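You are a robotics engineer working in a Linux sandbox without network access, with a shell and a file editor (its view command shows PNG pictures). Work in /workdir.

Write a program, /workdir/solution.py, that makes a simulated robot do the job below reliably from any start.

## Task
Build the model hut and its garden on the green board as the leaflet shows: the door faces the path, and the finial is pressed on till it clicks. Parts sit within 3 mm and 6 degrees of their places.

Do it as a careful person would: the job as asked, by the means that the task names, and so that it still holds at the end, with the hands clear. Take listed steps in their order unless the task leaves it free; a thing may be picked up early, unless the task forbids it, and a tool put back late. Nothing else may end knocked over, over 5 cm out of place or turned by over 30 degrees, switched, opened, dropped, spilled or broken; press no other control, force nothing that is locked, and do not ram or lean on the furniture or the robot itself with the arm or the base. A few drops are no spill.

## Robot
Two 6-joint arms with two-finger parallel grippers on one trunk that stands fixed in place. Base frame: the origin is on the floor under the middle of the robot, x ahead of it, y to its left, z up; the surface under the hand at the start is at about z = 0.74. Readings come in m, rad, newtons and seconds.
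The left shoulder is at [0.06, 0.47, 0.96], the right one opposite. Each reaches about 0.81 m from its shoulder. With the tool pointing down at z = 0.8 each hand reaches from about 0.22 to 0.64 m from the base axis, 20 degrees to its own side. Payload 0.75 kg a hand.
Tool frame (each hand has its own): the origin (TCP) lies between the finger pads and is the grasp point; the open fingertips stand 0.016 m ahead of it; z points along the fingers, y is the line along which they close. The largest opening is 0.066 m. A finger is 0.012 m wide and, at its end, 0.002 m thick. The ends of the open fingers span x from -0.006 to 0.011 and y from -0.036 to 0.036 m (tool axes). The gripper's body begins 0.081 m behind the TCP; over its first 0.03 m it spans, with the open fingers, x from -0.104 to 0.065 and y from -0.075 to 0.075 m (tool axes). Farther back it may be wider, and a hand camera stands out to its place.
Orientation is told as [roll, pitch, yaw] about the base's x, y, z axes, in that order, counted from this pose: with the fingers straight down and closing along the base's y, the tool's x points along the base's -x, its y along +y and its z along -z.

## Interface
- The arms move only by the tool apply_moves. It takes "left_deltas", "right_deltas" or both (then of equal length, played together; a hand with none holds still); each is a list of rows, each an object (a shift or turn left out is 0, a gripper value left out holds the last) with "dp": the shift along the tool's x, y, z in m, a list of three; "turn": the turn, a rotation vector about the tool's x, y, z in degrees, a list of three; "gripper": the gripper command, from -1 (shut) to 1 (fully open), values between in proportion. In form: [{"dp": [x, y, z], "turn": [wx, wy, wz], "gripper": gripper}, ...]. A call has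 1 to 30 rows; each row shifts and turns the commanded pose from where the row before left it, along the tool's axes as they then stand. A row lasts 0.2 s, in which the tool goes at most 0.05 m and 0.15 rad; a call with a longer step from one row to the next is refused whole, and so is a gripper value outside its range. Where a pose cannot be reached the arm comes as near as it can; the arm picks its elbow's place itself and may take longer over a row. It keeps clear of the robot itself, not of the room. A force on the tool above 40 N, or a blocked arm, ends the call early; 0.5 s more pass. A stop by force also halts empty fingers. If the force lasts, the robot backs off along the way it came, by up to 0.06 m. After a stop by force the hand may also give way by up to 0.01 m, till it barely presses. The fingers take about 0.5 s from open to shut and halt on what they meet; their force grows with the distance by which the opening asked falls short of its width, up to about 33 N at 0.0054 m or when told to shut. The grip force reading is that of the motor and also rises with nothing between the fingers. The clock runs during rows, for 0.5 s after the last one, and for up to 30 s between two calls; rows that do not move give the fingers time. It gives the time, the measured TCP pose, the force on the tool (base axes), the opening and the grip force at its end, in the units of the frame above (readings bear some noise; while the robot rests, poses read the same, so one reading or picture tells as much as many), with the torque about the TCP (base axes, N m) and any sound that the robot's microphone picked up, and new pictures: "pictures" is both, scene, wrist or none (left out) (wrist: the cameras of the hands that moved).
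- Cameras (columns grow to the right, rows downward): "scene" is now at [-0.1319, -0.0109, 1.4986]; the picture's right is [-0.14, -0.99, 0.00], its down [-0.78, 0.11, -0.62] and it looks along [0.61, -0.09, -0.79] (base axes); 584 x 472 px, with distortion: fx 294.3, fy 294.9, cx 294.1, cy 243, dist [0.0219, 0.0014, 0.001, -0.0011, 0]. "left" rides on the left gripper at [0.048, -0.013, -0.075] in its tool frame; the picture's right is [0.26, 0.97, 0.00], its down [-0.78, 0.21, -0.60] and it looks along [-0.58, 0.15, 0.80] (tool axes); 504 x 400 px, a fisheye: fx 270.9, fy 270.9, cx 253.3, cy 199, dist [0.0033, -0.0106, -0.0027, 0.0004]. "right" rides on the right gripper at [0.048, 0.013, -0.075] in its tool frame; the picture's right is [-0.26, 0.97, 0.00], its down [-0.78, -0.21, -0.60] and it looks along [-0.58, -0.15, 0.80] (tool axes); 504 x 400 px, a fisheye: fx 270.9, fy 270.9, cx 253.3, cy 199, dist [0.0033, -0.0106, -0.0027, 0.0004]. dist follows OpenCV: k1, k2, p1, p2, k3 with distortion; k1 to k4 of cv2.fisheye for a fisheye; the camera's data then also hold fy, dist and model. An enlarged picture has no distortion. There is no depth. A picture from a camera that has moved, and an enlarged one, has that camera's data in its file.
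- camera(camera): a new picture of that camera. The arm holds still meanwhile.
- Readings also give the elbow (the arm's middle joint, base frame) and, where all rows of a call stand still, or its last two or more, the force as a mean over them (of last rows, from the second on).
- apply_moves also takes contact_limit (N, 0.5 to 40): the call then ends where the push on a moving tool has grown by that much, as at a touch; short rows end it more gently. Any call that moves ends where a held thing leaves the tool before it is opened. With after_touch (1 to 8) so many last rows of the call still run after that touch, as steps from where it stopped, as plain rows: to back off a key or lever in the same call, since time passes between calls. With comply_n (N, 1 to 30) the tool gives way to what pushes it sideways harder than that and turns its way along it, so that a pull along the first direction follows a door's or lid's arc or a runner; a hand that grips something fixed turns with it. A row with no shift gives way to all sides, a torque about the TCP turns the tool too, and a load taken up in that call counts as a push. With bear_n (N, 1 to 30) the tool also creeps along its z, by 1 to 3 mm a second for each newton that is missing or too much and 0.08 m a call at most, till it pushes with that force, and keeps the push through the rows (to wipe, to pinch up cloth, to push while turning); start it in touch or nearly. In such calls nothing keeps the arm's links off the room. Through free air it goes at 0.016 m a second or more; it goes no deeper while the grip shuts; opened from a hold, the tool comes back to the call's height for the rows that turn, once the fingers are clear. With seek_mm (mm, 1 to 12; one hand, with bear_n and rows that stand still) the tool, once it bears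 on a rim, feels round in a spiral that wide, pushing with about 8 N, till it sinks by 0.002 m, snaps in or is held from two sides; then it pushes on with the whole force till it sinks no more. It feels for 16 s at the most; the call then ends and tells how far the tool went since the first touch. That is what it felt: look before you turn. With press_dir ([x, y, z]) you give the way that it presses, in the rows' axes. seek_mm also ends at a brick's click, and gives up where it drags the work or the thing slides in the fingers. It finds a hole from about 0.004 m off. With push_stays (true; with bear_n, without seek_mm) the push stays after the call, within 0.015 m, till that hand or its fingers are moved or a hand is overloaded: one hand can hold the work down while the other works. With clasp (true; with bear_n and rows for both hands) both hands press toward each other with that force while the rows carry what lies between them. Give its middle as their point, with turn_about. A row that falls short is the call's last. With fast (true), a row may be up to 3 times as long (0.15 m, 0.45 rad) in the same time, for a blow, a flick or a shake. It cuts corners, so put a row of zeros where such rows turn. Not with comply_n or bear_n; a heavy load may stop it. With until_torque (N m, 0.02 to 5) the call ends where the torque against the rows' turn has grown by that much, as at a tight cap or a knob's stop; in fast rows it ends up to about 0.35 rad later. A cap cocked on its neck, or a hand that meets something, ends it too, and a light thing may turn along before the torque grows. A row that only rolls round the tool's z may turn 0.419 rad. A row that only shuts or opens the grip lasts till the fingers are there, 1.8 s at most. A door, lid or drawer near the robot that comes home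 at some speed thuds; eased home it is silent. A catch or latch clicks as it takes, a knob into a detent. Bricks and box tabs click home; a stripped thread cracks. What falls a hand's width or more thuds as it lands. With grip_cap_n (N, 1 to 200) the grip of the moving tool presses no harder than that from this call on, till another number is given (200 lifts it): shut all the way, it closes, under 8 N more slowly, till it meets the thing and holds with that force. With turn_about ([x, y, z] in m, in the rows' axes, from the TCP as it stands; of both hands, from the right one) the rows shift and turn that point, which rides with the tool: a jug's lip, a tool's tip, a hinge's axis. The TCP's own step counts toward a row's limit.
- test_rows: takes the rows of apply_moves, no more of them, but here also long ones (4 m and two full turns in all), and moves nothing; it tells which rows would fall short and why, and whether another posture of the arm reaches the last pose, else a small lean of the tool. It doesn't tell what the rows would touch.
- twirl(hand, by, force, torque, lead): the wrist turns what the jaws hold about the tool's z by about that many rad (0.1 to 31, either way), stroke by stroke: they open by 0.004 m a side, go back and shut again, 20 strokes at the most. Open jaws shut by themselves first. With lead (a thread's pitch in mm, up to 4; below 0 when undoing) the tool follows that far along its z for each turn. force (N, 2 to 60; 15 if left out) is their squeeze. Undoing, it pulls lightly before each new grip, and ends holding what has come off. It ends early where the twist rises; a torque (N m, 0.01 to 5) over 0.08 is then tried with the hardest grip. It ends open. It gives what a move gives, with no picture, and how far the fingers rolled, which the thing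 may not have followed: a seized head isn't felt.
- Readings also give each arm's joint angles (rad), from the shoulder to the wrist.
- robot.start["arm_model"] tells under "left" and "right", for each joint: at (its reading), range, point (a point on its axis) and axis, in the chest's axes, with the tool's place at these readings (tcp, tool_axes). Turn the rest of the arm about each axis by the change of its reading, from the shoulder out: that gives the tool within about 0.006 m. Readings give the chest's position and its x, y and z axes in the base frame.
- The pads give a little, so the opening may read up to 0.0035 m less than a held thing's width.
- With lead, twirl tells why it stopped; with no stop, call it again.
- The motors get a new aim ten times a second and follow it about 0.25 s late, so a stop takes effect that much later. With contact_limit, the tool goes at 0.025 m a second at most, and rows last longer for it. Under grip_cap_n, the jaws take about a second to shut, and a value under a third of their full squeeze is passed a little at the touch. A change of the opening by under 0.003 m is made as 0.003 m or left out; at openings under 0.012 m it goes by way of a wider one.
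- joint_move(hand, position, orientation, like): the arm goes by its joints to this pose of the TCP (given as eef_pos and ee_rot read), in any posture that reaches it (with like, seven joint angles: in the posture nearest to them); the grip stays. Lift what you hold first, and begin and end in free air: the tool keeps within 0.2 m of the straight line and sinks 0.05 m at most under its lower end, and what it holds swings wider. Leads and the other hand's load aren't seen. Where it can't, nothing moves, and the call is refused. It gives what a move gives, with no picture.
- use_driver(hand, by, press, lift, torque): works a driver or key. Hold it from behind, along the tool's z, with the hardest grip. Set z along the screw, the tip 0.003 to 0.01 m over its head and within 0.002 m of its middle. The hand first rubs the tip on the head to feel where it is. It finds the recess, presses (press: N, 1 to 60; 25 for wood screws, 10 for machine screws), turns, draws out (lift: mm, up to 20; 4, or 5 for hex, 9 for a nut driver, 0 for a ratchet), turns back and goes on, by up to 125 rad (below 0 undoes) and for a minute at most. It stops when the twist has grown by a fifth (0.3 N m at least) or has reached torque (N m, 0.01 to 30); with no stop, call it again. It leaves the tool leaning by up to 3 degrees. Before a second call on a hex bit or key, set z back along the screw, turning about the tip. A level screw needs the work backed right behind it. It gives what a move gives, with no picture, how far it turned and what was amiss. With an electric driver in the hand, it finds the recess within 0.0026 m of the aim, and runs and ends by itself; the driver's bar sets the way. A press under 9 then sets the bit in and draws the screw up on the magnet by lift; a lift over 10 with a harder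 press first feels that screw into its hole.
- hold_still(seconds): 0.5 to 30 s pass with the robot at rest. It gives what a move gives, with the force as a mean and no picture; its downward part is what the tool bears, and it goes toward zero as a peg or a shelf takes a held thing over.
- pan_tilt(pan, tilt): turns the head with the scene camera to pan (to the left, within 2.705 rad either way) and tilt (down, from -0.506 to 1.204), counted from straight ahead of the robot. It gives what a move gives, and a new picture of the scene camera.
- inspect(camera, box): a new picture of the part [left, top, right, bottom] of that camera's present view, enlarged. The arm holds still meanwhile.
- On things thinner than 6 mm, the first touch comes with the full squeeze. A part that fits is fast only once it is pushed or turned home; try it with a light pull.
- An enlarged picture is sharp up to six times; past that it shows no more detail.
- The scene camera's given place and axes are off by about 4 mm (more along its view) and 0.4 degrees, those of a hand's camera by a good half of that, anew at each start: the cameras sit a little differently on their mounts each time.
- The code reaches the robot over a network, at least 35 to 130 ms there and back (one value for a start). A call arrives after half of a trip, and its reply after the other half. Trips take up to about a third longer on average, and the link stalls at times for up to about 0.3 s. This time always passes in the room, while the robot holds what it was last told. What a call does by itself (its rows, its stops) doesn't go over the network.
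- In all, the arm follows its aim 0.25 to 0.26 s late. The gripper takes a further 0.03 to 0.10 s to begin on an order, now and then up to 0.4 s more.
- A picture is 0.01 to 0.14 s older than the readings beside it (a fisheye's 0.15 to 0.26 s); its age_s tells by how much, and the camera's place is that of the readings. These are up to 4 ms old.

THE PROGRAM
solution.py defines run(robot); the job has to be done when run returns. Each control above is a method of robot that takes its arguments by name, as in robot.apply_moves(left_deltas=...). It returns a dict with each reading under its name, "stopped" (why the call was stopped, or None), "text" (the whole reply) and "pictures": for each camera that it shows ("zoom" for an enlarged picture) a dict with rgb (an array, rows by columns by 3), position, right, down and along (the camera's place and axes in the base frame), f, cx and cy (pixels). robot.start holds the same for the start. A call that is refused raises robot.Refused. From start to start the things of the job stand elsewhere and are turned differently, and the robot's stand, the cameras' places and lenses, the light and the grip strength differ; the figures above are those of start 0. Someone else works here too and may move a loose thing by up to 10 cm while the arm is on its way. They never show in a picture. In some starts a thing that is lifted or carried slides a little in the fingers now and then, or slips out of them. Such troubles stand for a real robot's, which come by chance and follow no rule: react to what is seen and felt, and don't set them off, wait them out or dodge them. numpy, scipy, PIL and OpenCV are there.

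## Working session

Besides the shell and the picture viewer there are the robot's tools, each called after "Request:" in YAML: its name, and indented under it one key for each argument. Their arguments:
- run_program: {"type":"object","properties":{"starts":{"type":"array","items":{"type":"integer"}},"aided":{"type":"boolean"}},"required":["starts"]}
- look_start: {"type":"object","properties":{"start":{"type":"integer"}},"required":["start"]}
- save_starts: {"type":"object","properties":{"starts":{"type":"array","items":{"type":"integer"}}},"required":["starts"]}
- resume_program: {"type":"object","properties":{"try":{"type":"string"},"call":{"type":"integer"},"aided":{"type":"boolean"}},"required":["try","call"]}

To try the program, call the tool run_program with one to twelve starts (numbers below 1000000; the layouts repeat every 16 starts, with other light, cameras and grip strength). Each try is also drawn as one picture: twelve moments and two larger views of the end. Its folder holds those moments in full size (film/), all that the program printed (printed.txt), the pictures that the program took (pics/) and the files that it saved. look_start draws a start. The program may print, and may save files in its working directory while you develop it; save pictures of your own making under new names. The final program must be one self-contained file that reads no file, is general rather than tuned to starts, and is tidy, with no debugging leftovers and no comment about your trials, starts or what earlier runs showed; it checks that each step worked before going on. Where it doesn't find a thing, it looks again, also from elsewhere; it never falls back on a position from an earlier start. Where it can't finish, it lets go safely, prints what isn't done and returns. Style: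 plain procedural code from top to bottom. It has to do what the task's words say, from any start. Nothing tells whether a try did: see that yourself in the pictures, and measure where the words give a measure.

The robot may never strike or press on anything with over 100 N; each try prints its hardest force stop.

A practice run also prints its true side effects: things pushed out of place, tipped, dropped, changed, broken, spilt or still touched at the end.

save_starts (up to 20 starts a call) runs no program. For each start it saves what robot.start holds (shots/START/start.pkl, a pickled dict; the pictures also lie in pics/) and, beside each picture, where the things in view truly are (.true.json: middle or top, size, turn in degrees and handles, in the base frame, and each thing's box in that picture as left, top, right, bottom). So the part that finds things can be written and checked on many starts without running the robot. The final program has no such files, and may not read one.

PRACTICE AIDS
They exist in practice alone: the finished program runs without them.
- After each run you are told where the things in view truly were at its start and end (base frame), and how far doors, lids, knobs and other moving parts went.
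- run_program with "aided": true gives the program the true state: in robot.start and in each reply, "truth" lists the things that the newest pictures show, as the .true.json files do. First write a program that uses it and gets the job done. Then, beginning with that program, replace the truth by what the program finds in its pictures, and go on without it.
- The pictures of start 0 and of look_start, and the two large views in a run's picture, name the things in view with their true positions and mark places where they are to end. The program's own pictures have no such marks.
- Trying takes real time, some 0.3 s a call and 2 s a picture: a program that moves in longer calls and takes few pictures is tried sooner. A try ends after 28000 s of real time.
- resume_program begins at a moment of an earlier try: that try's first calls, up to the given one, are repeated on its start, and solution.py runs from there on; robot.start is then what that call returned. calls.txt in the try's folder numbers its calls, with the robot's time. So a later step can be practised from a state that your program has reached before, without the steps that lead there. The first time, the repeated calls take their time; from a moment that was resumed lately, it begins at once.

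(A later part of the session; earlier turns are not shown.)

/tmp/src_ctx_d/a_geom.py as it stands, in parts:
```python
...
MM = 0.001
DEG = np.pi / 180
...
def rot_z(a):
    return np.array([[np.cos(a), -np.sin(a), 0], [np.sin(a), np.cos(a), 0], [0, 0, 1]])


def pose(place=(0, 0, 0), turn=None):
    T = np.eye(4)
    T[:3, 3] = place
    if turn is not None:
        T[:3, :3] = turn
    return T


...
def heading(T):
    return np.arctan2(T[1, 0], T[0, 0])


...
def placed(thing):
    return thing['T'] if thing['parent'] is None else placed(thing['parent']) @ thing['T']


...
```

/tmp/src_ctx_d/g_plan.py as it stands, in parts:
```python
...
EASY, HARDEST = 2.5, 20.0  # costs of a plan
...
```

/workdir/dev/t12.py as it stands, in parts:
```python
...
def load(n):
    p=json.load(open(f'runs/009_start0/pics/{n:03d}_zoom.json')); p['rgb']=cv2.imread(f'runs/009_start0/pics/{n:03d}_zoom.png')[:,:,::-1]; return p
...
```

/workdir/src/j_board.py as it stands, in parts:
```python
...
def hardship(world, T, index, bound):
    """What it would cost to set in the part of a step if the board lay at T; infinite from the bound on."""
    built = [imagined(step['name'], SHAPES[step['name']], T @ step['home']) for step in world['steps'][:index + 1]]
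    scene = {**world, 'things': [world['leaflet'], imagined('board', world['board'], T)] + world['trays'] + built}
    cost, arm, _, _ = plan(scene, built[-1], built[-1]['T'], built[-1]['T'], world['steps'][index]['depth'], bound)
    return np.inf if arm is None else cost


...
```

```bash
cd /workdir && cat src/h_handle.py
```

```text
# ---------------------------------------------------------------- looking from close by

def shaken(world, thing, shift, turn):
    """Allows for a thing having slid on what it stands on (mm, degrees)."""
    loosen(world, thing, adjoint(pose(turn=placed(thing)[:3, :3].T)) @ doubt((shift, shift, 0.0), (0.0, 0.0, turn)))


def slid(world, arm, shift, turn):
    """Allows for the held part having slid between the pads (mm, degrees)."""
    part = arm['holds']
    loosen(world, part, adjoint(inverse(part['T'])) @ doubt(shift * np.array([1, 0.1, 1]), turn * np.array([0.15, 1, 0.15])))


def seat(world, step, part):
    """Believes a part to be in its seat, give or take the play that it has there."""
    loose = 1.3 if part['name'] == 'large roof' else 0.5
    put(world, part, step['base'], step['T'], doubt((loose, loose, 0.8), 0.3 if 'roof' in part['name'] else 1.0))


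def jostled(world, step):
    """Allows for what a touch at this step's seat does to the board and to the parts nearby."""
    shaken(world, root_of(step['base']), 1.0, 0.3)
    for other in world['steps']:
        if other['part'] is not None and length((home_of(other) - home_of(step))[:2, 3]) < 60 * MM:
            seat(world, other, other['part'])


def look(world, arm, part, base, point, radius):
    """Looks at a spot with the hand's camera and the scene camera; tells whether the part and the base are there.
    While they match the pictures poorly, they are sought again as if they had moved farther."""
    views = [take(world, arm['camera']), take(world, arm['camera'], point, radius), take(world, world['head'], point, 0.14)]
    needed = without([part, base], None)
    start = remember(world)
    best = 0.0, start
    for more in (0.0, 3.0, 8.0):
        recall(world, start)
        if part is arm['holds']:
            slid(world, arm, more, 2 * more)
        else:
            loosen(world, part, doubt(more * np.array([1, 1, 0.5]), more))
        if base is not None:
            shaken(world, root_of(base), more, more / 3)
        if fit(world, views, known(world), needed):
            score = min(thing['share'] for thing in needed) - 0.018 * more
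            best = (score, remember(world)) if score > best[0] else best
        if best[0] > 0.75:
            break
    recall(world, best[1])
    return best[1] is not start


def look_at(world, arm, part, base=None):
    return look(world, arm, part, base, middle_of(part), part['reach'] + 0.015)


# ---------------------------------------------------------------- fine moves

def glide(world, arm, goal, point, above, pace=4.0):
    """Creeps up or down till a point of the hand is a height above where the goal has it, keeping over the goal."""
    for _ in range(4 + int(abs(error_of(arm, goal, point)[2] + above) / (pace * MM))):
        shift = error_of(arm, goal, point)[:3] + UP * above
        if abs(shift[2]) < (0.7 + 0.1 * above / MM) * MM:
            break
        shift[2] = np.clip(shift[2], -pace * MM, pace * MM)
        if not creep(world, arm, shift, point):
            return False
    return True


def trim(world, arm, goal, point):
    """Creeps sideways till a point of the hand is over where the goal has it."""
    for _ in range(4):
        shift = error_of(arm, goal, point)[:3] * (1, 1, 0)
        if length(shift) < 0.8 * MM or not creep(world, arm, shift, point):
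            break


def lined_up(arm, goal):
    error = error_of(arm, goal, np.zeros(3))
    return length(error[3:]) < 1.5 * DEG and length(error[:2]) < 4 * MM


def line_up(world, arm, goal, above):
    """Brings the hand over the goal. It comes from higher up and a little rolled, so that all joints are under way."""
    over = shifted(goal, UP * above)
    if not lined_up(arm, goal):
        height = max(placed(arm['hand'])[2, 3] - over[2, 3], 4 * MM)
        if not follow(world, arm, straight(arm, placed(arm['hand']), shifted(over, UP * height)), 15.0):
            return False
    before = shifted(over, UP * 5 * MM) @ pose(turn=rot_z(1.5 * DEG))
    return follow(world, arm, straight(arm, placed(arm['hand']), before) + [None, true_joints(arm, over)], 10.0)


def rise(world, arm, height):
    T = placed(arm['hand'])
    return follow(world, arm, straight(arm, T, shifted(T, UP * height)), 15.0)


# ---------------------------------------------------------------- taking a part

def holding(arm):
    return arm['holds'] is not None and abs(arm['opening'] - arm['width'] + 1) < 3


def grasp(world, arm, part, grip, width):
    """Closes the hand on a part, if that is found about where it was believed to be."""
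    arm['width'], centre, planned = width, np.zeros(3), placed(part) @ grip
    park(world, other_arm(world, arm))
    if not (set_grip(world, arm, opening_for(width)) and travel(world, arm, shifted(planned, UP * (HOVER + 0.01)))):
        return False
    shaken(world, root_of(part), 1.0, 0.3)
    if not (look_at(world, arm, part) and length((placed(part) @ grip - planned)[:3, 3]) < 12 * MM
            and line_up(world, arm, placed(part) @ grip, 0.014) and look_at(world, arm, part)):
        return False
    goal = placed(part) @ grip
    if not glide(world, arm, goal, centre, 0.0, 5.0):
        return False
    for _ in range(3):
        error = error_of(arm, goal, centre)[:3]
        if abs(error @ goal[:3, 1]) > 0.6 * MM or length(error) > 1.8 * MM:
            creep(world, arm, error, centre)
    set_grip(world, arm, 0.0)
    if abs(arm['opening'] - width + 1) > 3:
        return False
    shaken(world, root_of(part), 2.0, 0.7)
    off = step_of(inverse(placed(arm['hand'])) @ placed(part) @ grip) * (1, 0, 1, 0, 1, 0)
    put(world, part, arm['hand'], step_pose(off) @ inverse(grip), adjoint(grip) @ doubt((1.2, 0.3, 1.2), (0.4, 1.5, 0.6)))
    arm['holds'] = part
    return True


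def lift(world, arm):
    """Draws the held part straight up out of whatever it stands in."""
    part = arm['holds']
    return (glide(world, arm, placed(arm['hand']), part['T'][:3, 3], part['sunk'] + 0.007, 5.0) and rise(world, arm, 0.017)
            and holding(arm) and look_at(world, arm, part))


# ---------------------------------------------------------------- setting a part in its place

def mouth_of(step):
    """The part's pose where it begins to enter. Posts that guide it count as they really stand."""
    T = shifted(seat_of(step), UP * step['depth'])
    if not step['guides']:
        return T
    due = np.array([T[:3, 3] + 0.79 * (seat_of(guide) - T)[:3, 3] * (1, 1, 0) for guide in step['guides']])
    off = np.array([carry(placed(guide['part']) @ inverse(seat_of(guide)), point) for guide, point in zip(step['guides'], due)]) - due
    arms = due - due.mean(0)
    turn = np.cross(arms, off)[:, 2].sum() / (arms ** 2).sum()
    return pose(T[:3, 3] + off.mean(0), rot_z(turn) @ T[:3, :3])


def has_slid(world, arm):
    """Looks whether the held part has moved in the fingers. If it hasn't, the belief stays as it was."""
    part, belief = arm['holds'], remember(world)
    before = part['T']
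    slid(world, arm, 1.5, 2.0)
    look_at(world, arm, part)
    change = step_of(inverse(before) @ part['T'])
    if length(change[:3]) > 2.5 * MM or length(change[3:5]) > 5 * DEG:
        return True
    recall(world, belief)
    return False


PUSHES = (0.0, 1.0, 2.5, 2.5, 2.5, 4.0)


def sink(world, arm, mouth, home, foot, depth):
    """Comes down softly on the mouth and goes on towards home, pressing a little harder while the part doesn't move.
    A part that has caught on the rim turns in the fingers instead, which is looked for early on a long way.
    It ends just short of the bottom, for a push on that would drag the work sideways. Gives the way that is left."""
    for _ in range(10):
        shift = error_of(arm, mouth, foot)[:3]
        if shift[2] > -1.5 * MM:
            break
        shift[2] = -3 * MM if shift[2] < -7 * MM else -2 * MM if shift[2] < -5 * MM or length(shift[:2]) < 0.8 * MM else -MM
        creep(world, arm, shift, foot)
    short, stuck = min(0.2 * depth, 1.4 * MM + 0.03 * depth), 0
    checks = [way for way in (2.5 * MM, 9 * MM, 22 * MM) if way < depth - 12 * MM]
    while True:
        shift = error_of(arm, mouth, foot)[:3]
        left, inside = depth - shift[2], shift[2] > 3.5 * MM
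        if left < short + 0.8 * MM or stuck >= (1 if left < short + 2 * MM else len(PUSHES)):
            return left
        if checks and shift[2] > checks[0] and checks.pop(0) and has_slid(world, arm):
            return left
        down = 1.5 * MM if stuck else min(left - short, (6 if inside else 3) * MM)
        aside = (0.7 * error_of(arm, home, foot)[:3] if inside else shift) + rot_z(2.1 * stuck)[:, 0] * 0.7 * MM * (stuck > 2)
        moved = creep(world, arm, aside * (1, 1, 0) - UP * down, foot, PUSHES[stuck])
        stuck = 0 if moved and error_of(arm, mouth, foot)[2] - shift[2] > 0.7 * MM else stuck + 1


def miss_of(step, part):
    """How far a part's foot is beside its home and above it, and by how much the part is turned or leans."""
    T = inverse(home_of(step)) @ placed(part)
    period = SYMMETRY.get(part['name'], 2 * np.pi)
    return length(T[:2, 3]), T[2, 3], max(lean(T), abs(wrapped(heading(T), period)) if period else 0.0)


def seated(step, part):
    beside, above, turn = miss_of(step, part)
    return beside < (2.6 if step['depth'] else 15) * MM and abs(above) < 3 * MM and turn < 5 * DEG


# Where a part is tried, in mm along and across the hand camera's line of sight; along it the pictures tell least.
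DITHER = [(0.0, 0.0), (0.0, 0.0), (1.0, 0.4), (-1.0, 0.4), (0.0, -0.7), (1.9, -0.2), (-1.9, -0.2)]


def guides_stand(step):
    """Tells whether the last look showed the posts beside a seat, as far as they were in sight."""
    return all(guide['part']['share'] > 0.3 or guide['part']['count'] < 30 for guide in step['guides'])


def aim(world, arm, step, spin, aside):
    """Holds the part over its mouth and looks at both; tells whether they are seen."""
    part = arm['holds']
    for _ in range(3):
        line_up(world, arm, shifted(mouth_of(step), aside) @ spin @ inverse(part['T']), 0.011)
        shaken(world, root_of(step['base']), 0.4, 0.1)
        slid(world, arm, 0.4, 0.5)
        if not (holding(arm) and look(world, arm, part, step['base'], mouth_of(step)[:3, 3], step['view'])):
            return False
        if lined_up(arm, mouth_of(step) @ spin @ inverse(part['T'])):
            break
    return guides_stand(step)


def insert(world, arm, step, spin):
    """Brings the held part into its seat. If it sticks on the way, it is lifted and tried again a little aside."""
    part, enough = arm['holds'], 2.2 * MM + min(0.2 * step['depth'], 8 * MM)
    for along, across in DITHER:
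        aside = rot_z(heading(placed(arm['hand']))) @ (along * MM, across * MM, 0)
        if not aim(world, arm, step, spin, aside):
            return False
        hold, foot = spin @ inverse(part['T']), part['T'][:3, 3]
        mouth = shifted(mouth_of(step), aside) @ hold
        left = sink(world, arm, mouth, home_of(step) @ hold, foot, step['depth'])
        jostled(world, step)
        if left < enough and holding(arm):
            slid(world, arm, 1.5, 1.0)
            look_at(world, arm, part)
            if miss_of(step, part)[1] < enough + MM:
                if step['depth']:
                    trim(world, arm, home_of(step) @ spin @ inverse(part['T']), part['T'][:3, 3])
                return holding(arm)
        glide(world, arm, mouth, foot, 0.011, 6.0)
        jostled(world, step)
        slid(world, arm, 2.0, 3.0)
    return False


def release(world, arm, step):
    """Opens the fingers, takes the hand up and looks whether the part and the posts beside it sit as they should."""
    part, arm['holds'] = arm['holds'], None
    set_grip(world, arm, opening_for(arm['width']))
    rise(world, arm, HOVER)
    jostled(world, step)
    if step['depth']:
        seat(world, step, part)
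    else:
        put(world, part, step['base'], step['T'], doubt((2, 2, 0.3), (0.3, 0.3, 2)))
    part['sunk'] = step['depth']
    return (look_at(world, arm, part, root_of(step['base'])) and seated(step, part) and guides_stand(step)
            and all(miss_of(guide, guide['part'])[2] < 2.5 * DEG for guide in step['guides']))


def spin_for(world, arm, step):
    """Of the ways in which the held part may be turned in its seat, the one that suits the hand best, if any does."""
    part = arm['holds']
    grip = inverse(part['T'])
    options = ranked(arm, part['name'], seat_of(step), grip, step['depth'] + 0.02)
    at = best_end(world, arm, part, options, grip, opening_for(arm['width']), obstacles(world, arm))[1]
    return None if at is None else inverse(seat_of(step)) @ at


def place(world, arm, step):
    """Takes the held part to its place; tells whether it sits there."""
    part, spin = arm['holds'], spin_for(world, arm, step)
    if spin is None or not travel(world, arm, shifted(mouth_of(step), UP * 0.028) @ spin @ inverse(part['T'])):
        return False
    shaken(world, root_of(step['base']), 1.5, 0.5)
    slid(world, arm, 1.5, 2.0)
    return (holding(arm) and look(world, arm, part, step['base'], mouth_of(step)[:3, 3], step['view'] + 0.02)
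            and insert(world, arm, step, spin) and release(world, arm, step))


# ---------------------------------------------------------------- the finial

TIP = UP * FINGERTIP * MM


def plan_press(world, finial):
    """An arm and its hand's pose in the finial's frame, with a fingertip on either shoulder of the cone.
    An arm yields towards its own shoulder when it pushes, so the fingers close along that line and can't slide off."""
    choices = []
    for arm, tilt, at in product(world['arms'], np.radians(np.arange(-28, 29, 4)), alike('finial', placed(finial))):
        between = np.array([0, -4.8 * np.sin(tilt), 28.0 - 7.5 * np.cos(tilt)]) * MM
        T = at @ pose(between, rot_x(tilt) @ FINGERS_DOWN) @ pose(-TIP)
        askew = unit((T[:3, 3] - arm['shoulder'])[:2]) @ T[:2, 0]
        away = length(error_of(arm, T, TIP) * (1, 1, 1, 0.1, 0.1, 0.1))
        choices.append((reach_cost(arm, T, 0.02) + (tilt / 0.3) ** 2 + 6 * askew ** 2 + away, arm, inverse(placed(finial)) @ T))
    return min(choices, key=lambda choice: choice[0])[1:]


def press(world, step):
    """Presses on the finial, harder and harder, till it clicks."""
    finial = step['part']
    arm, grip = plan_press(world, finial)
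    park(world, other_arm(world, arm))
    travel(world, arm, shifted(placed(finial) @ grip, UP * 0.035))
    set_grip(world, arm, 12.0)
    line_up(world, arm, placed(finial) @ grip, 0.018)
    shaken(world, world['board'], 1.0, 0.3)
    if not look(world, arm, finial, world['board'], middle_of(finial), 0.035):
        return
    goal = placed(finial) @ grip
    glide(world, arm, goal, TIP, 0.0015, 3.0)
    trim(world, arm, goal, TIP)
    outward = unit((goal[:3, 3] - arm['shoulder']) * (1, 1, 0))
    for push in (2, 6, 10, 14, 18, 22, 26, 30):
        shift = error_of(arm, goal, TIP)[:3] * (1, 1, 0) + outward * 0.08 * push * MM - UP * MM
        if not creep(world, arm, shift, TIP, push) or 'snap' in world['sounds']:
            break
    creep(world, arm, error_of(arm, goal, TIP)[:3] * (1, 1, 0), TIP, push / 3)
    glide(world, arm, goal, TIP, 0.012, 6.0)
    rise(world, arm, 0.02)
    set_grip(world, arm, 40.0)
    jostled(world, step)
    look(world, arm, finial, world['board'], middle_of(finial) - UP * 0.03, 0.08)


def centre_roofs(world, step):
    """The roofs have play on the walls, and the press may have shifted them; they are moved back by the finial."""
    finial = step['part']
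    for _ in range(2):
        if max(miss_of(other, other['part'])[0] for other in world['steps'] if other['part'] is not None
               and rides_on(finial, other['part'])) < 2 * MM:
            return
        _, arm, grip, width = plan(world, finial, placed(finial), placed(finial), 0.0)
        if arm is None:
            return
        if grasp(world, arm, finial, grip, width):
            look_at(world, arm, finial, world['board'])
            foot = finial['T'][:3, 3]
            trim(world, arm, shifted(placed(arm['hand']), 1.3 * (home_of(step) - placed(finial))[:3, 3]), foot)
            release(world, arm, step)
        else:
            set_grip(world, arm, opening_for(width))
            rise(world, arm, HOVER)
```

```bash
cd /workdir && cat src/i_recover.py src/j_board.py src/z_run.py
```

```text
# ---------------------------------------------------------------- when something isn't where it should be

def confirm(world, camera, thing):
    """Tells whether a camera sees a thing about where it is believed to be."""
    set_found(world, thing, False)
    start = remember(world)
    shaken(world, thing, 2.5, 1.5)
    view = take(world, camera, middle_of(thing), thing['reach'] + 0.02)
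    set_found(world, thing, fit(world, [view], known(world) + family(world, thing), [thing], 0.6))
    if not thing['found']:
        recall(world, start)
    return thing['found']


def seek(world, thing):
    """Finds a thing again: around where it was, with the scene camera and from three sides with a hand's, then all over."""
    centre, stances = middle_of(thing) * (1, 1, 0) + UP * (TABLE_Z + 0.02), turns_of(thing)
    arm = min(world['arms'], key=lambda arm: length(centre - arm['shoulder']))
    for roll in (None, 0, 120, -120):
        if roll is None or peer(world, arm, centre, roll, 0, 0.17):
            camera = world['head'] if roll is None else arm['camera']
            if confirm(world, camera, thing) or find(world, camera, thing, stances, centre, 0.12):
                return True
    park(world, arm)
    spots = [np.array([x, y, centre[2]]) for x in (0.25, 0.45, 0.65) for y in np.arange(-0.6, 0.61, 0.2)]
    return any(find(world, world['head'], thing, stances, spot, 0.15) for spot in sorted(spots, key=lambda spot: length(spot - centre)))


def rests_on(upper, lower):
    way = (upper['home'] - lower['home'])[:3, 3]
    return length(way[:2]) < 60 * MM and way[2] > 12 * MM


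def look_over(world, step):
    """Looks at a built-in part from close by, at its broad side if a hand gets there; tells whether it is seen."""
    part = step['part']
    for arm, side in product(sorted(world['arms'], key=lambda arm: length(middle_of(part) - arm['shoulder'])), (90, -90, 0)):
        away = np.arctan2(*(middle_of(part) - arm['shoulder'])[1::-1])
        if peer(world, arm, middle_of(part), wrapped(away - heading(home_of(step)) - side * DEG) / DEG, 0, 0.17):
            seat(world, step, part)
            if look_at(world, arm, part, world['board']):
                return True
    return False


def review(world):
    """Checks the board and all that is built on it, from close by where in doubt and at the end.
    A part that is not in its seat any more counts as still to do."""
    for arm in world['arms']:
        park(world, arm)
    board, built = world['board'], [step for step in world['steps'] if step['part'] is not None]
    for step in built:
        seat(world, step, step['part'])
    if not seek(world, board):
        return
    fit(world, [take(world, world['head'], carry(placed(board), (x, 0, 0.07)), 0.12) for x in (-0.05, 0.07)], known(world))
    exposed = [step for k, step in enumerate(built) if not any(rests_on(later, step) for later in built[k + 1:])]
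    doubtful = [step for step in exposed
                if len(built) == len(world['steps']) or not seated(step, step['part']) or step['part']['share'] < 0.45]
    for step in doubtful:
        seen = look_over(world, step)
        if seen and step['name'] == 'finial':
            centre_roofs(world, step)
        elif not (seen and seated(step, step['part'])):
            part, step['part'] = step['part'], None
            for arm in world['arms']:
                park(world, arm)
            seek(world, part)


def withdraw(world, arm):
    """Takes a hand away after a failure. A part that has slipped out of it is taken to lie below."""
    part = arm['holds']
    if part is not None and not holding(arm):
        T = pose(placed(part)[:3, 3] * (1, 1, 0) + UP * TABLE_Z, rot_z(heading(placed(part))))
        put(world, part, None, shifted(T, UP * floor_at(world, T[None, :3, 3])[0]), RESTING)
        part['found'], part['sunk'], arm['holds'] = False, 0.0, None
    if arm['holds'] is None:
        set_grip(world, arm, opening_for(arm['width']))
    follow(world, arm, [raised(arm, arm['q'], placed(arm['hand'])[2, 3] + height) for height in (0.01, 0.02, 0.04, 0.07)], 15.0)
    park(world, arm)


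def lay_down(world, arm):
    """Lowers the held part, whichever way up it is, onto the clearest spot within easy reach, and lets go."""
    part, options = arm['holds'], []
    for x, y in np.mgrid[0.3:0.5:0.03, -0.45:0.46:0.03].reshape(2, -1).T:
        T = pose((x, y, 0), pointing(np.arctan2(*((x, y) - arm['shoulder'][:2])[::-1]), 10 * DEG, 0))
        lowest = min(carry(T @ at, piece['skin'])[:, 2].min() for piece, at in carried(arm))
        T[2, 3] = TABLE_Z + floor_at(world, T[None, :3, 3])[0] + 0.02 - lowest
        if leeway(arm, T) > 0.05 and x > min(carry(placed(tray), tray['skin'])[:, 0].min() for tray in world['trays']) + 0.06:
            options.append((clearance(carried(arm), [T], obstacles(world, arm)), T))
    T = max(options, key=lambda option: option[0])[1]
    travel(world, arm, T)
    glide(world, arm, T, np.zeros(3), -0.02, 3.0)
    set_grip(world, arm, opening_for(arm['width']))
    withdraw(world, arm)


def set_aside(world, arm):
    """Stands the held part where it was packed or on a free spot, so that the hand is empty."""
    part = arm['holds']
    stands = [part['packed']] + [stand_at(world, part, T) for T in islice(free_spots(world, part), 0, 400, 10)]
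    for step in islice((step for step in stands if spin_for(world, arm, step) is not None), 3):
        if place(world, arm, step):
            return
        withdraw(world, arm)
        if arm['holds'] is None:
            return
    lay_down(world, arm)


# ---------------------------------------------------------------- getting ready

def calibrate(world, arm):
    """Looks at the board and at the arm's own tray from several sides, which tells how its readings are off.
    If the board has been moved meanwhile, the pictures don't agree, and it begins again."""
    board = world['board']
    own = [middle_of(part) for part in world['parts'] if middle_of(part)[1] * arm['shoulder'][1] > 0]
    for _ in range(3):
        start, lawn = remember(world), middle_of(board)
        tray = np.mean(own or [lawn], 0)
        for target, roll, swing, height in ((lawn, 0, 0, 0.14), (lawn, 80, 25, 0.14), (lawn, 155, -15, 0.12), (tray, 110, 0, 0.12),
                                            (tray, 10, 30, 0.12), (tray, -80, -30, 0.12), (lawn, -150, 20, 0.12), (lawn, -70, -25, 0.12)):
            if peer(world, arm, target, roll, swing, height):
                fit(world, [take(world, arm['camera'])], known(world), [board] if target is lawn else [], 0.45)
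        park(world, arm)
        if confirm(world, world['head'], board):
            return
        recall(world, start)
        if not seek(world, board):
            return


def imagined(name, form, T):
    return {**body(name, form, T), 'found': True}


def hardship(world, T, index, bound):
    """What it would cost to set in the part of a step if the board lay at T; infinite from the bound on."""
    built = [imagined(step['name'], SHAPES[step['name']], T @ step['home']) for step in world['steps'][:index + 1]]
    scene = {**world, 'things': [world['leaflet'], imagined('board', world['board'], T)] + world['trays'] + built}
    cost, arm, _, _ = plan(scene, built[-1], built[-1]['T'], built[-1]['T'], world['steps'][index]['depth'], bound)
    return np.inf if arm is None else cost


def free_to_slide(world, goal):
    board = world['board']
    way = step_of(inverse(placed(board)) @ goal)
    others = [(thing, inverse(placed(thing))) for thing in without(known(world), *family(world, board))]
    gaps = [min(gap_between(board, other, back @ placed(board) @ step_pose(way * share), 0.012) for other, back in others)
            for share in np.linspace(0, 1, 5)]
    return min(gaps) > gaps[0] - 0.001 and gaps[-1] > 0.008


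def easier_pose(world):
    """If a seat is hard to reach, a pose of the board nearby that makes it easier. The trays tell how far the table goes."""
    now = placed(world['board'])
    costs = {k: hardship(world, now, k, HARDEST) for k, step in enumerate(world['steps']) if step['part'] is None}
    best = min(max(costs.values()), HARDEST) - (4.0 if world['drawn'] else 1.0), None
    front = max(carry(placed(tray), tray['skin'])[:, 0].min() for tray in world['trays'])
    turned_so_far = wrapped(heading(now) - heading(world['berth'])) / DEG
    options = [(0.8 * (np.hypot(back, side) > 0.045) + 6 * np.hypot(back, side) + 0.01 * abs(turn),
                pose(now[:3, 3] + (-back, side, 0), rot_z(turn * DEG) @ now[:3, :3]))
               for back, side, turn in product((0.0, 0.035, 0.065, 0.095, 0.13), (-0.05, -0.02, 0.0, 0.02, 0.05), range(-24, 25, 12))
               if now[0, 3] - back >= min(front + 0.1, now[0, 3]) and abs(turned_so_far + turn) < 26]
    for effort, T in sorted(options, key=lambda option: option[0]):
        worst = 0.0 if effort + EASY < best[0] and free_to_slide(world, T) else np.inf
        for k in sorted(costs, key=costs.get, reverse=True):
            if worst < np.inf:
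                cost = hardship(world, T, k, best[0] - effort)
                worst, costs[k] = max(worst, cost), max(costs[k], cost)
        best = best if worst == np.inf else (effort + worst, T)
    return best[1]


def web_grips():
    """Poses of a hand with its fingertips in two post holes, in the board's frame, each with a cost."""
    for towards, flip, tilt in product(np.arange(4) * np.pi / 2, (0, np.pi), np.radians(np.arange(-24, 25, 8))):
        turn = pointing(towards + flip, tilt, 0)
        tip = np.array([*HUT, 12.5 + 5 * abs(np.sin(tilt))]) + 38 * rot_z(towards)[:, 0] + 3 * turn[:, 2] * (1, 1, 0)
        yield pose((tip - turn[:, 2] * FINGERTIP) * MM, turn), (tilt / 0.4) ** 2


def edge_grips(way):
    """Poses of a hand with its fingertips against the edge that is behind when the board goes this way."""
    half = np.array([0.13, 0.1, 0.0])
    inward = np.sign(way) * np.eye(3)[np.argmax(np.abs(way[:2]) / half[:2])]
    edge = np.clip(-way * (half @ np.abs(inward)) / (way @ inward), -half + 0.04, half - 0.04)
    edge = np.where(inward == 0, edge * (1, 1, 0), -inward * (half + 0.005)) + UP * 0.009
    for flip, tilt in product((0, np.pi), np.radians(np.arange(8, 49, 8))):
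        turn = pointing(np.arctan2(inward[1], inward[0]), tilt, flip)
        yield pose(edge - turn[:, 2] * FINGERTIP * MM, turn), (tilt / 0.7) ** 2


def plan_slide(world, grips, goal):
    """The arm and the grip that suit best for sliding the board to a pose, if any do."""
    board = world['board']
    fixed = [(thing, inverse(placed(thing))) for thing in without(known(world), board)]
    best = HARDEST, None, None
    for (grip, cost), arm in product(grips, world['arms']):
        cost += reach_cost(arm, placed(board) @ grip, HOVER) + reach_cost(arm, goal @ grip, HOVER)
        if cost < best[0]:
            cost += room_cost(world, arm, board, placed(board), placed(board) @ grip, FULL_OPENING, fixed)
            best = (cost, arm, grip) if cost < best[0] else best
    return best[1:] if free_to_slide(world, goal) else (None, None)


def slide(world, arm, grip, goal):
    """Moves the hand, and the board with it. The aim is then set on by what the hand lags, unless that is too much."""
    for share in (1.0, 0.6, 0.6):
        T = placed(arm['hand'])
        path = [q + arm['lead'] for q in straight(arm, T, T @ step_pose(share * step_of(inverse(T) @ goal @ grip)))]
        if not play(world, arm, rows_through(arm, path, 6.0)) or length(error_of(arm, goal @ grip, np.zeros(3))[:3]) > 0.035:
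            break
    follow(world, arm, [arm['q']], 6.0)
    T = placed(arm['hand']) @ inverse(grip)
    put(world, world['board'], None, pose((*T[:2, 3], TABLE_Z), rot_z(heading(T))), doubt((3, 3, 0.2), (0.05, 0.05, 2)))
    arm['holds'] = None


def draw_near(world):
    """Slides the board to where the hands reach all its seats, unless they do already."""
    board = world['board']
    for _ in range(3):
        world['berth'] = world['berth'] if world['drawn'] else placed(board)
        goal = easier_pose(world)
        arm, grip = (None, None) if goal is None else plan_slide(world, web_grips(), goal)
        if arm is None:
            return
        if grasp(world, arm, board, grip, 55.2):
            slide(world, arm, inverse(board['T']), goal)
            world['drawn'] = True
        withdraw(world, arm)
        if not seek(world, board):
            return


def push_back(world):
    """Pushes the board back to near where it was drawn from."""
    board = world['board']
    for _ in range(3):
        way = (world['berth'] - placed(board))[:3, 3]
        if not (world['drawn'] and board['found'] and length(way) > 0.044):
            return
        goal = shifted(placed(board), way - 0.015 * unit(way))
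        arm, grip = plan_slide(world, edge_grips(way @ placed(board)[:3, :3]), goal)
        if arm is None:
            return
        behind, arm['width'] = shifted(placed(board) @ grip, -0.012 * unit(way)), FULL_OPENING
        set_grip(world, arm, FULL_OPENING)
        if travel(world, arm, shifted(behind, UP * HOVER)) and follow(world, arm, straight(arm, placed(arm['hand']), behind), 8.0):
            slide(world, arm, grip, goal)
            follow(world, arm, straight(arm, placed(arm['hand']), shifted(placed(arm['hand']), -0.015 * unit(way))), 8.0)
        withdraw(world, arm)
        seek(world, board)


# ---------------------------------------------------------------- the job

def next_step(world):
    return next((step for step in world['steps'] if step['part'] is None), None)


def next_part(world, name):
    """A part of this kind that isn't built in yet; one that is already out of its tray comes first."""
    used = [step['part'] for step in world['steps']]
    parts = [part for part in without(world['parts'], *used) if part['name'] == name]
    for part in sorted(parts, key=lambda part: (not part['found'], any(part['parent'] is tray for tray in world['trays']))):
        if part['found'] or seek(world, part):
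            return part
    return None


def bring(world, step):
    """Moves a part of the step's kind to its seat or, if no hand can do that well, to a spot where it is taken anew."""
    part = next_part(world, step['name'])
    if part is None:
        return False
    target = step
    cost, arm, grip, width = plan(world, part, placed(part), seat_of(step), step['depth'])
    if cost > EASY:
        spot, first = plan_via(world, part, seat_of(step), step['depth'], cost - 0.5)
        if spot is not None:
            target, (cost, arm, grip, width) = stand_at(world, part, spot), first
    if arm is None:
        return False
    done = grasp(world, arm, part, grip, width) and lift(world, arm) and place(world, arm, target)
    for again in (True, False):
        if not done:
            withdraw(world, arm)
            review(world)
            done = again and holding(arm) and next_step(world) is step and place(world, arm, target)
        if done or arm['holds'] is None:
            break
    if done:
        target['part'] = part
        return True
    if arm['holds'] is not None:
        set_aside(world, arm)
        park(world, arm)
    seek(world, part)
    return False


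def build(world):
    """Does the leaflet's steps in their order, as far as they can be done."""
    board, judged = world['board'], np.eye(4)
    while board['found']:
        if next_step(world) is None:
            push_back(world)
            review(world)
        step = next_step(world)
        if step is None or step['failures'] >= 6:
            return
        if length(carry(judged, board['skin']) - carry(placed(board), board['skin'])).max() > 0.025:
            draw_near(world)
            judged = placed(board)
            continue
        step['failures'] += 0.5 if bring(world, step) else 1
        if step['name'] == 'finial' and step['part'] is not None:
            for _ in range(4):
                if 'snap' not in world['sounds']:
                    press(world, step)
                    centre_roofs(world, step)


def run(robot):
    world = make_world(robot)
    world['steps'] = make_steps(world)
    for arm in world['arms']:
        park(world, arm)
    if survey(world):
        for arm in world['arms'][::-1]:
            calibrate(world, arm)
        build(world)
    for arm in world['arms']:
        park(world, arm)
    missing = [step['name'] for step in world['steps'] if step['part'] is None or not seated(step, step['part'])]
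    if 'snap' not in world['sounds']:
        missing.append('click of the finial')
    print('Not done: ' + ', '.join(missing) if missing else 'The hut and its garden are built.')
```

```bash
cd /workdir && cat src/[a-z]_*.py > /tmp/final.py && python3 - <<'E'
import ast,re
src=open('/tmp/final.py').read()
t=ast.parse(src)
names=[]
for n in t.body:
    if isinstance(n,ast.FunctionDef): names.append(n.name)
    elif isinstance(n,ast.Assign):
        for x in ast.walk(n.targets[0]):
            if isinstance(x,ast.Name): names.append(x.id)
loads=[x.id for x in ast.walk(t) if isinstance(x,ast.Name) and isinstance(x.ctx,ast.Load)]
print('unused',[n for n in names if n not in loads])
# unused args / locals
for f in t.body:
    if isinstance(f,ast.FunctionDef):
        l={x.id for x in ast.walk(f) if isinstance(x,ast.Name) and isinstance(x.ctx,ast.Load)}
        s={x.id for x in ast.walk(f) if isinstance(x,ast.Name) and isinstance(x.ctx,ast.Store)}|{a.arg for a in f.args.args}
        u=[x for x in s-l if x!='_']
        if u: print(f.name,u)
        sh=[x for x in s if x in names]
        if sh: print('  shadows',f.name,sh)
keys=re.findall(r"\['(\w+)'\]",src)
from collections import Counter
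print([k for k,c in Counter(keys).items() if c==1])
print(max(len(l) for l in src.splitlines()), sum(len(l)>130 for l in src.splitlines()), sum(len(l)>120 for l in src.splitlines()))
E
grep -E "draw_near|slide|seek|push_back|easier" runs/030_start111/log.txt | head -40; cat dev/hooks.py
```

```text
unused []
  shadows pose ['place']
  shadows expected_edges ['run']
  shadows floor_at ['rise']
  shadows rows_through ['aim']
  shadows travel ['rise']
  shadows raised ['rise']
  shadows peer ['rise']
  shadows reach_cost ['rise']
  shadows room_cost ['rise']
  shadows ranked ['rise']
  shadows make_steps ['place']
lay_down ['part']
['bulk', 'arm_model', 'point', 'right', 'down', 'along', 'cx', 'cy', 'dist', 'edges', 'whole', 'zoom', 'given', 'rings', 'local', 'scene', 'stopped']
138 10 47
25 c59 t151 > draw_near [523.7 103.9 739.9][-0.0 0.0 11.7]
27 c74 t202 > slide left[458.7 103.9 739.9][-0.0 0.0 -12.3]
27 c78 t214 < slide None [460.3 108.4 740.0][0.0 0.0 -11.8][1.2 1.6 -1.7]
27 c81 t223 > seek board[460 108 740]
28 c82 t223 < seek True board[458.7 110.8 740.0][0.0 0.0 -10.1]
30 c95 t271 > slide left[458.7 130.8 740.0][0.0 0.0 1.9]
30 c99 t280 < slide None [455.4 126.5 740.0][0.0 0.0 1.5][-4.6 1.6 -0.2]
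30 c102 t290 > seek board[455 126 740]
31 c103 t290 < seek True board[453.1 125.0 740.0][0.0 0.0 -0.4]
33 c116 t337 > slide left[453.1 105.0 740.0][0.0 0.0 -12.4]
33 c120 t346 < slide None [458.1 108.1 740.0][0.0 0.0 -10.9][-6.4 6.3 1.9]
33 c123 t356 > seek board[458 108 740]
34 c124 t356 < seek True board[459.9 107.1 740.0][0.0 0.0 -9.8]
34 c124 t356 < draw_near None [459.9 107.1 740.0][0.0 0.0 -9.8]
257 c1405 t2219 > push_back [459.9 108.0 740.1][-0.1 0.1 -9.6]
257 c1409 t2233 > slide left[508.7 104.8 739.9][-0.1 0.1 -9.6]
257 c1413 t2243 < slide None [502.9 101.4 740.0][0.0 0.0 -10.2][-7.8 0.8 2.0]
257 c1417 t2256 > seek board[503 101 740]
258 c1418 t2256 < seek True board[500.6 101.7 740.0][-0.0 0.0 -10.0]
258 c1418 t2256 < push_back None [500.6 101.7 740.0][-0.0 0.0 -10.0]
258 c1419 t2262 > seek board[501 102 740]
259 c1420 t2262 < seek True board[500.5 101.6 740.0][-0.0 0.0 -10.1]


# ======== dev hooks
import pickle, time, traceback, os
np.set_printoptions(linewidth=200,suppress=True,precision=2)
def fmt(v,p=1): return '['+' '.join(('%.'+str(p)+'f')%x for x in np.ravel(v))+']'
def sd(T):
    s=step_of(T); return fmt(s[:3]*1e3)+fmt(s[3:]/DEG)
DBG={'n':0,'log':open('log.txt','w'),'t':0,'calls':0,'steps':[]}
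def log(*a): print('%d c%d t%.0f'%(DBG['n'],DBG['calls'],DBG['t']),*a,file=DBG['log'],flush=True)
def overlay(view,groups,sc=1.0,label=''):
    im=np.clip(view['rgb'][:,:,::-1],0,255).astype(np.uint8).copy()
    cs,_=cv2.findContours(view['hidden'].copy(),cv2.RETR_LIST,cv2.CHAIN_APPROX_SIMPLE)
    cv2.drawContours(im,cs,-1,(255,128,0),1)
    for e in groups:
        if e['view'] is not view or not len(e['owner']): continue
        sp=pixels(view,edge_places(e)); like=e.get('like',np.ones(len(sp)))*(np.abs(e.get('miss',0))<0.9*e['grain'])
        for p,l,c in zip(sp,like,e['coloured']):
            cv2.circle(im,tuple((p*16).astype(int)),13,((255,0,0) if c else (255,255,0)) if l>0.2 else ((0,0,255) if c else (255,0,255)),-1,cv2.LINE_AA,4)
    cv2.putText(im,label,(3,16),0,0.55,(0,0,255),2)
    return im
_all_edges=all_edges
def all_edges(*a):
    DBG['groups']=_all_edges(*a); return DBG['groups']
_fit=fit
def fit(world,views,things,needed=(),least=0.5,**k):
    t=time.process_time(); before=[placed(x) for x in needed]
    r=world.pop('robot'); keep=pickle.dumps((world,[{**v,'rgb':v['rgb'].astype(np.uint8),'log':None,'blurred':{}} for v in views],things,needed,least)); world['robot']=r
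    ok=_fit(world,views,things,needed,least,**k)
    if (not ok or any(x['share']<0.6 for x in needed)) and DBG.setdefault('kept',0)<6: DBG['kept']+=1; open('k%03d.pkl'%(DBG['n']+1),'wb').write(keep)
    pass; DBG['n']+=1; t=time.process_time()-t
    for i,v in enumerate(views): cv2.imwrite('f%03d_%d.jpg'%(DBG['n'],i),overlay(v,DBG['groups'],1,'%d %s'%(DBG['n'],ok)),[1,88])
    log('fit',[v['camera']['parent']['name'][0] for v in views],ok,'%.1fs'%t,' '.join('%s %.2f/%d %s'%(x['name'],x['share'],x['count'],sd(inverse(b)@placed(x))) for x,b in zip(needed,before)),'|',*['%s=%.2f/%d'%(x['name'][:8],x['share'],x['count']) for x in known(world) if x['count']>=15 and x['share']<0.35])
    return ok
class Spy:
    def __init__(s,robot): s.r=robot; s.start=robot.start; s.Refused=robot.Refused
    def __getattr__(s,name):
        def f(**k):
            r=getattr(s.r,name)(**k); DBG['rows']=k; DBG['calls']+=1; DBG['t']=r.get('t',DBG['t'])
            odd=[l for l in r['text'].split('\n') if l and not any(l.startswith(x) for x in('left_','right_','chest','head','t:','left joints allow','right joints allow'))] if name=='apply_moves' else []
            if r.get('stopped') or odd: log('REPLY',r.get('stopped'),odd,[(k,r[k]) for k in r if not k.startswith(('left','right','chest','head','t','pict','stopped'))])
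            print(DBG['calls'],name,r['text'],file=DBG.setdefault('texts',open('texts.txt','a')),flush=True)
            if 'truth' in r: DBG['truth']=r['truth']
            return r
        return f
_creep=creep
def creep(world,arm,shift,point,*a,**k):
    T=placed(arm['hand']); q=arm['q']; shift=np.array(shift); lead=arm['lead']
    r=_creep(world,arm,shift,point,*a,**k)
    moved=-error_of(arm,T,point)
    log('  cr',fmt(shift*1e3),a,k or '','left',fmt((shift-moved[:3])*1e3),'sl',fmt((arm['lead']-friction_of(arm,q)[0])/friction_of(arm,q)[1]),'F',fmt(arm['force'],0),'w%.1f'%arm['opening'])
    DBG['steps'].append((arm['name'],arm['holds'] and arm['holds']['name'],q,lead,arm['q'],arm['lead'],shift,moved,DBG['rows']))
    return r
def traced(name,before=None,after=None):
    f=globals()[name]
    def g(*a,**k):
        log('>',name,before(*a,**k) if before else '')
        r=f(*a,**k)
        log('<',name,r if not isinstance(r,float) else '%.4f'%r,after(*a,**k) if after else '')
        return r
    globals()[name]=g
er=lambda arm,goal,point=np.zeros(3): (lambda e:fmt(-e[:3]*1e3)+fmt(-e[3:]/DEG))(error_of(arm,goal,point))
traced('grasp',lambda w,arm,part,grip,width:'%s %s tilt %.0f'%(arm['name'],part['name'],np.arcsin(grip[2,0])/DEG),lambda w,arm,part,grip,width:'w%.1f %s'%(arm['opening'],sd(part['T']@grip)))
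traced('lift')
traced('sink',lambda w,arm,goal,home,foot,d:er(arm,goal,foot),lambda w,arm,goal,home,foot,d:er(arm,goal,foot))
offs=lambda w,*a:' '.join('%.1f'%(miss_of(s,s['part'])[0]/MM) for s in w['steps'][8:12] if s['part'])
traced('press',offs,lambda w,s:offs(w)+' '+w['sounds'])
traced('centre_roofs',None,offs)
traced('review',None,lambda w:[s['name'] for s in w['steps'] if s['part'] is None][:2])
traced('seek',lambda w,t:t['name']+fmt(placed(t)[:3,3]*1e3,0),lambda w,t:t['name']+sd(placed(t)))
traced('set_aside'); traced('has_slid'); traced('lay_down'); traced('look_over',lambda w,s:s['name'],lambda w,s:fmt(np.array(miss_of(s,s['part']))/(MM,MM,DEG)))
bp=lambda w,*a:sd(placed(w['board']))
traced('draw_near',bp,bp); traced('push_back',bp,bp); traced('slide',lambda w,arm,grip,goal:arm['name']+sd(goal),lambda w,arm,grip,goal:bp(w)+fmt(arm['force']))
traced('withdraw')
traced('line_up',lambda w,arm,goal,ab:er(arm,goal),lambda w,arm,goal,ab:er(arm,goal))
def _pl(w,arm,step): DBG['part']=arm['holds']; return step['name']+('' if step['depth'] else ' via')
traced('place',_pl,lambda w,arm,step:fmt(np.array(miss_of(step,DBG['part']))/(MM,MM,DEG)))
def state(world):
    for arm in world['arms']:
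        s=lambda x:np.sqrt(np.diag(world['cover'])[x['slot']])*1e3
        log(arm['name'],'dq',fmt(arm['offsets']*1e3,0),'+-',fmt(s(arm),0),'cam',sd(inverse(arm['camera']['given'])@arm['camera']['T']),'+-',fmt(s(arm['camera'])[:3]),'wob',sd(arm['hand']['T']))
    log('head',sd(inverse(world['head']['given'])@world['head']['T']),'board',sd(placed(world['board'])),'rack',sd(placed(world['trays'][0])),sd(placed(world['trays'][1])))
def dump(world,name='world.pkl'):
    r=world.pop('robot'); pickle.dump(world,open(name,'wb')); world['robot']=r
def raw(world,cam,point=None,radius=None,tag=''):
    v=take(world,cam,point,radius); DBG['n']+=1
    cv2.imwrite('f%03d_0.jpg'%DBG['n'],cv2.putText(v['rgb'][:,:,::-1].astype(np.uint8).copy(),'%d %s'%(DBG['n'],tag),(3,16),0,0.55,(0,0,255),2),[1,92]); log('raw',tag)
    return v
def resume(robot,path):
    world=pickle.load(open(path,'rb')); world['robot']=Spy(robot); return world
_bring=bring
def bring(world,step):
    dump(world,'w%d.pkl'%DBG['calls']); log('DUMP',step['name']); DBG['world']=world
    t=time.process_time(); r=_bring(world,step)
    if not r: log('!FAIL')
    return r
_pb=push_back
def push_back(world):
    if world['drawn']: dump(world,'w%d.pkl'%DBG['calls']); log('DUMP push')
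    _pb(world)
_run=run
def run(robot):
    try: _run(Spy(robot))
    except Exception: print(traceback.format_exc()[-700:])
    log('END',*['%s%s'%(x['name'][:2],fmt(np.array(miss_of(x,x['part']))/(MM,MM,DEG))) for x in DBG.get('world',{'steps':[]})['steps'] if x['part']]); pickle.dump(DBG['steps'],open('steps.pkl','wb'))
```

```bash
cd /workdir && ls runs/030_start111/w*.pkl | sort -t w -k3 -n | head -3; cat > /tmp/t1.py <<'E'
import pickle,sys,glob,re
exec(open('/tmp/final.py').read())
f=sorted(glob.glob('/workdir/runs/030_start111/w*.pkl'),key=lambda s:int(re.findall(r'w(\d+)\.pkl',s)[0]))[0]
w=pickle.load(open(f,'rb'))
for x,y,a in [(523.7,103.9,11.7),(458.7,103.9,-12.3),(458.7,110.8,-10.1),(458.7,130.8,1.9),(453.1,125,-0.4),(453.1,105,-12.4),(459.9,107.1,-9.8)]:
    T=pose((x*MM,y*MM,0.74),rot_z(a*DEG))
    print(x,y,a,' '.join('%.1f'%hardship(w,T,k,HARDEST) for k in range(19)))
print([ (placed(t)[:3,3].round(3),round(heading(placed(t))/DEG)) for t in w['trays']+[w['leaflet']]])
E
python3 /tmp/t1.py
```

```text
runs/030_start111/w1020.pkl
runs/030_start111/w1065.pkl
runs/030_start111/w1121.pkl
523.7 103.9 11.7 0.4 0.2 0.8 0.4 0.3 0.4 0.5 0.3 0.3 0.5 0.3 0.6 1.4 1.6 1.4 1.2 inf inf inf
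458.7 103.9 -12.3 0.2 0.4 0.4 0.4 0.5 0.4 0.5 0.5 0.3 0.4 0.2 0.5 1.7 1.6 1.0 1.8 1.7 5.6 6.7
458.7 110.8 -10.1 0.2 0.4 0.4 0.3 0.4 0.4 0.5 0.5 0.3 0.4 0.2 0.5 1.7 1.3 1.0 1.7 1.8 4.7 19.3
458.7 130.8 1.9 0.2 0.2 0.3 0.2 0.3 0.4 0.5 0.4 0.3 0.4 0.2 0.5 0.5 0.6 0.5 1.7 2.6 3.5 14.9
453.1 125 -0.4 0.2 0.2 0.3 0.2 0.3 0.4 0.5 0.3 0.3 0.4 0.2 0.5 0.6 0.6 0.5 1.6 2.0 3.8 15.0
453.1 105 -12.4 0.2 0.4 0.4 0.4 0.5 0.4 0.5 0.5 0.3 0.4 0.2 0.5 1.7 1.4 1.0 1.8 1.7 4.4 5.0
459.9 107.1 -9.8 0.2 0.3 0.4 0.2 0.4 0.4 0.5 0.6 0.3 0.4 0.2 0.5 1.7 1.4 1.1 1.8 1.8 6.2 18.2
[(array([0.495, 0.411, 0.74 ]), -90), (array([ 0.507, -0.201,  0.74 ]), -93), (array([0.743, 0.143, 0.74 ]), -83)]
```

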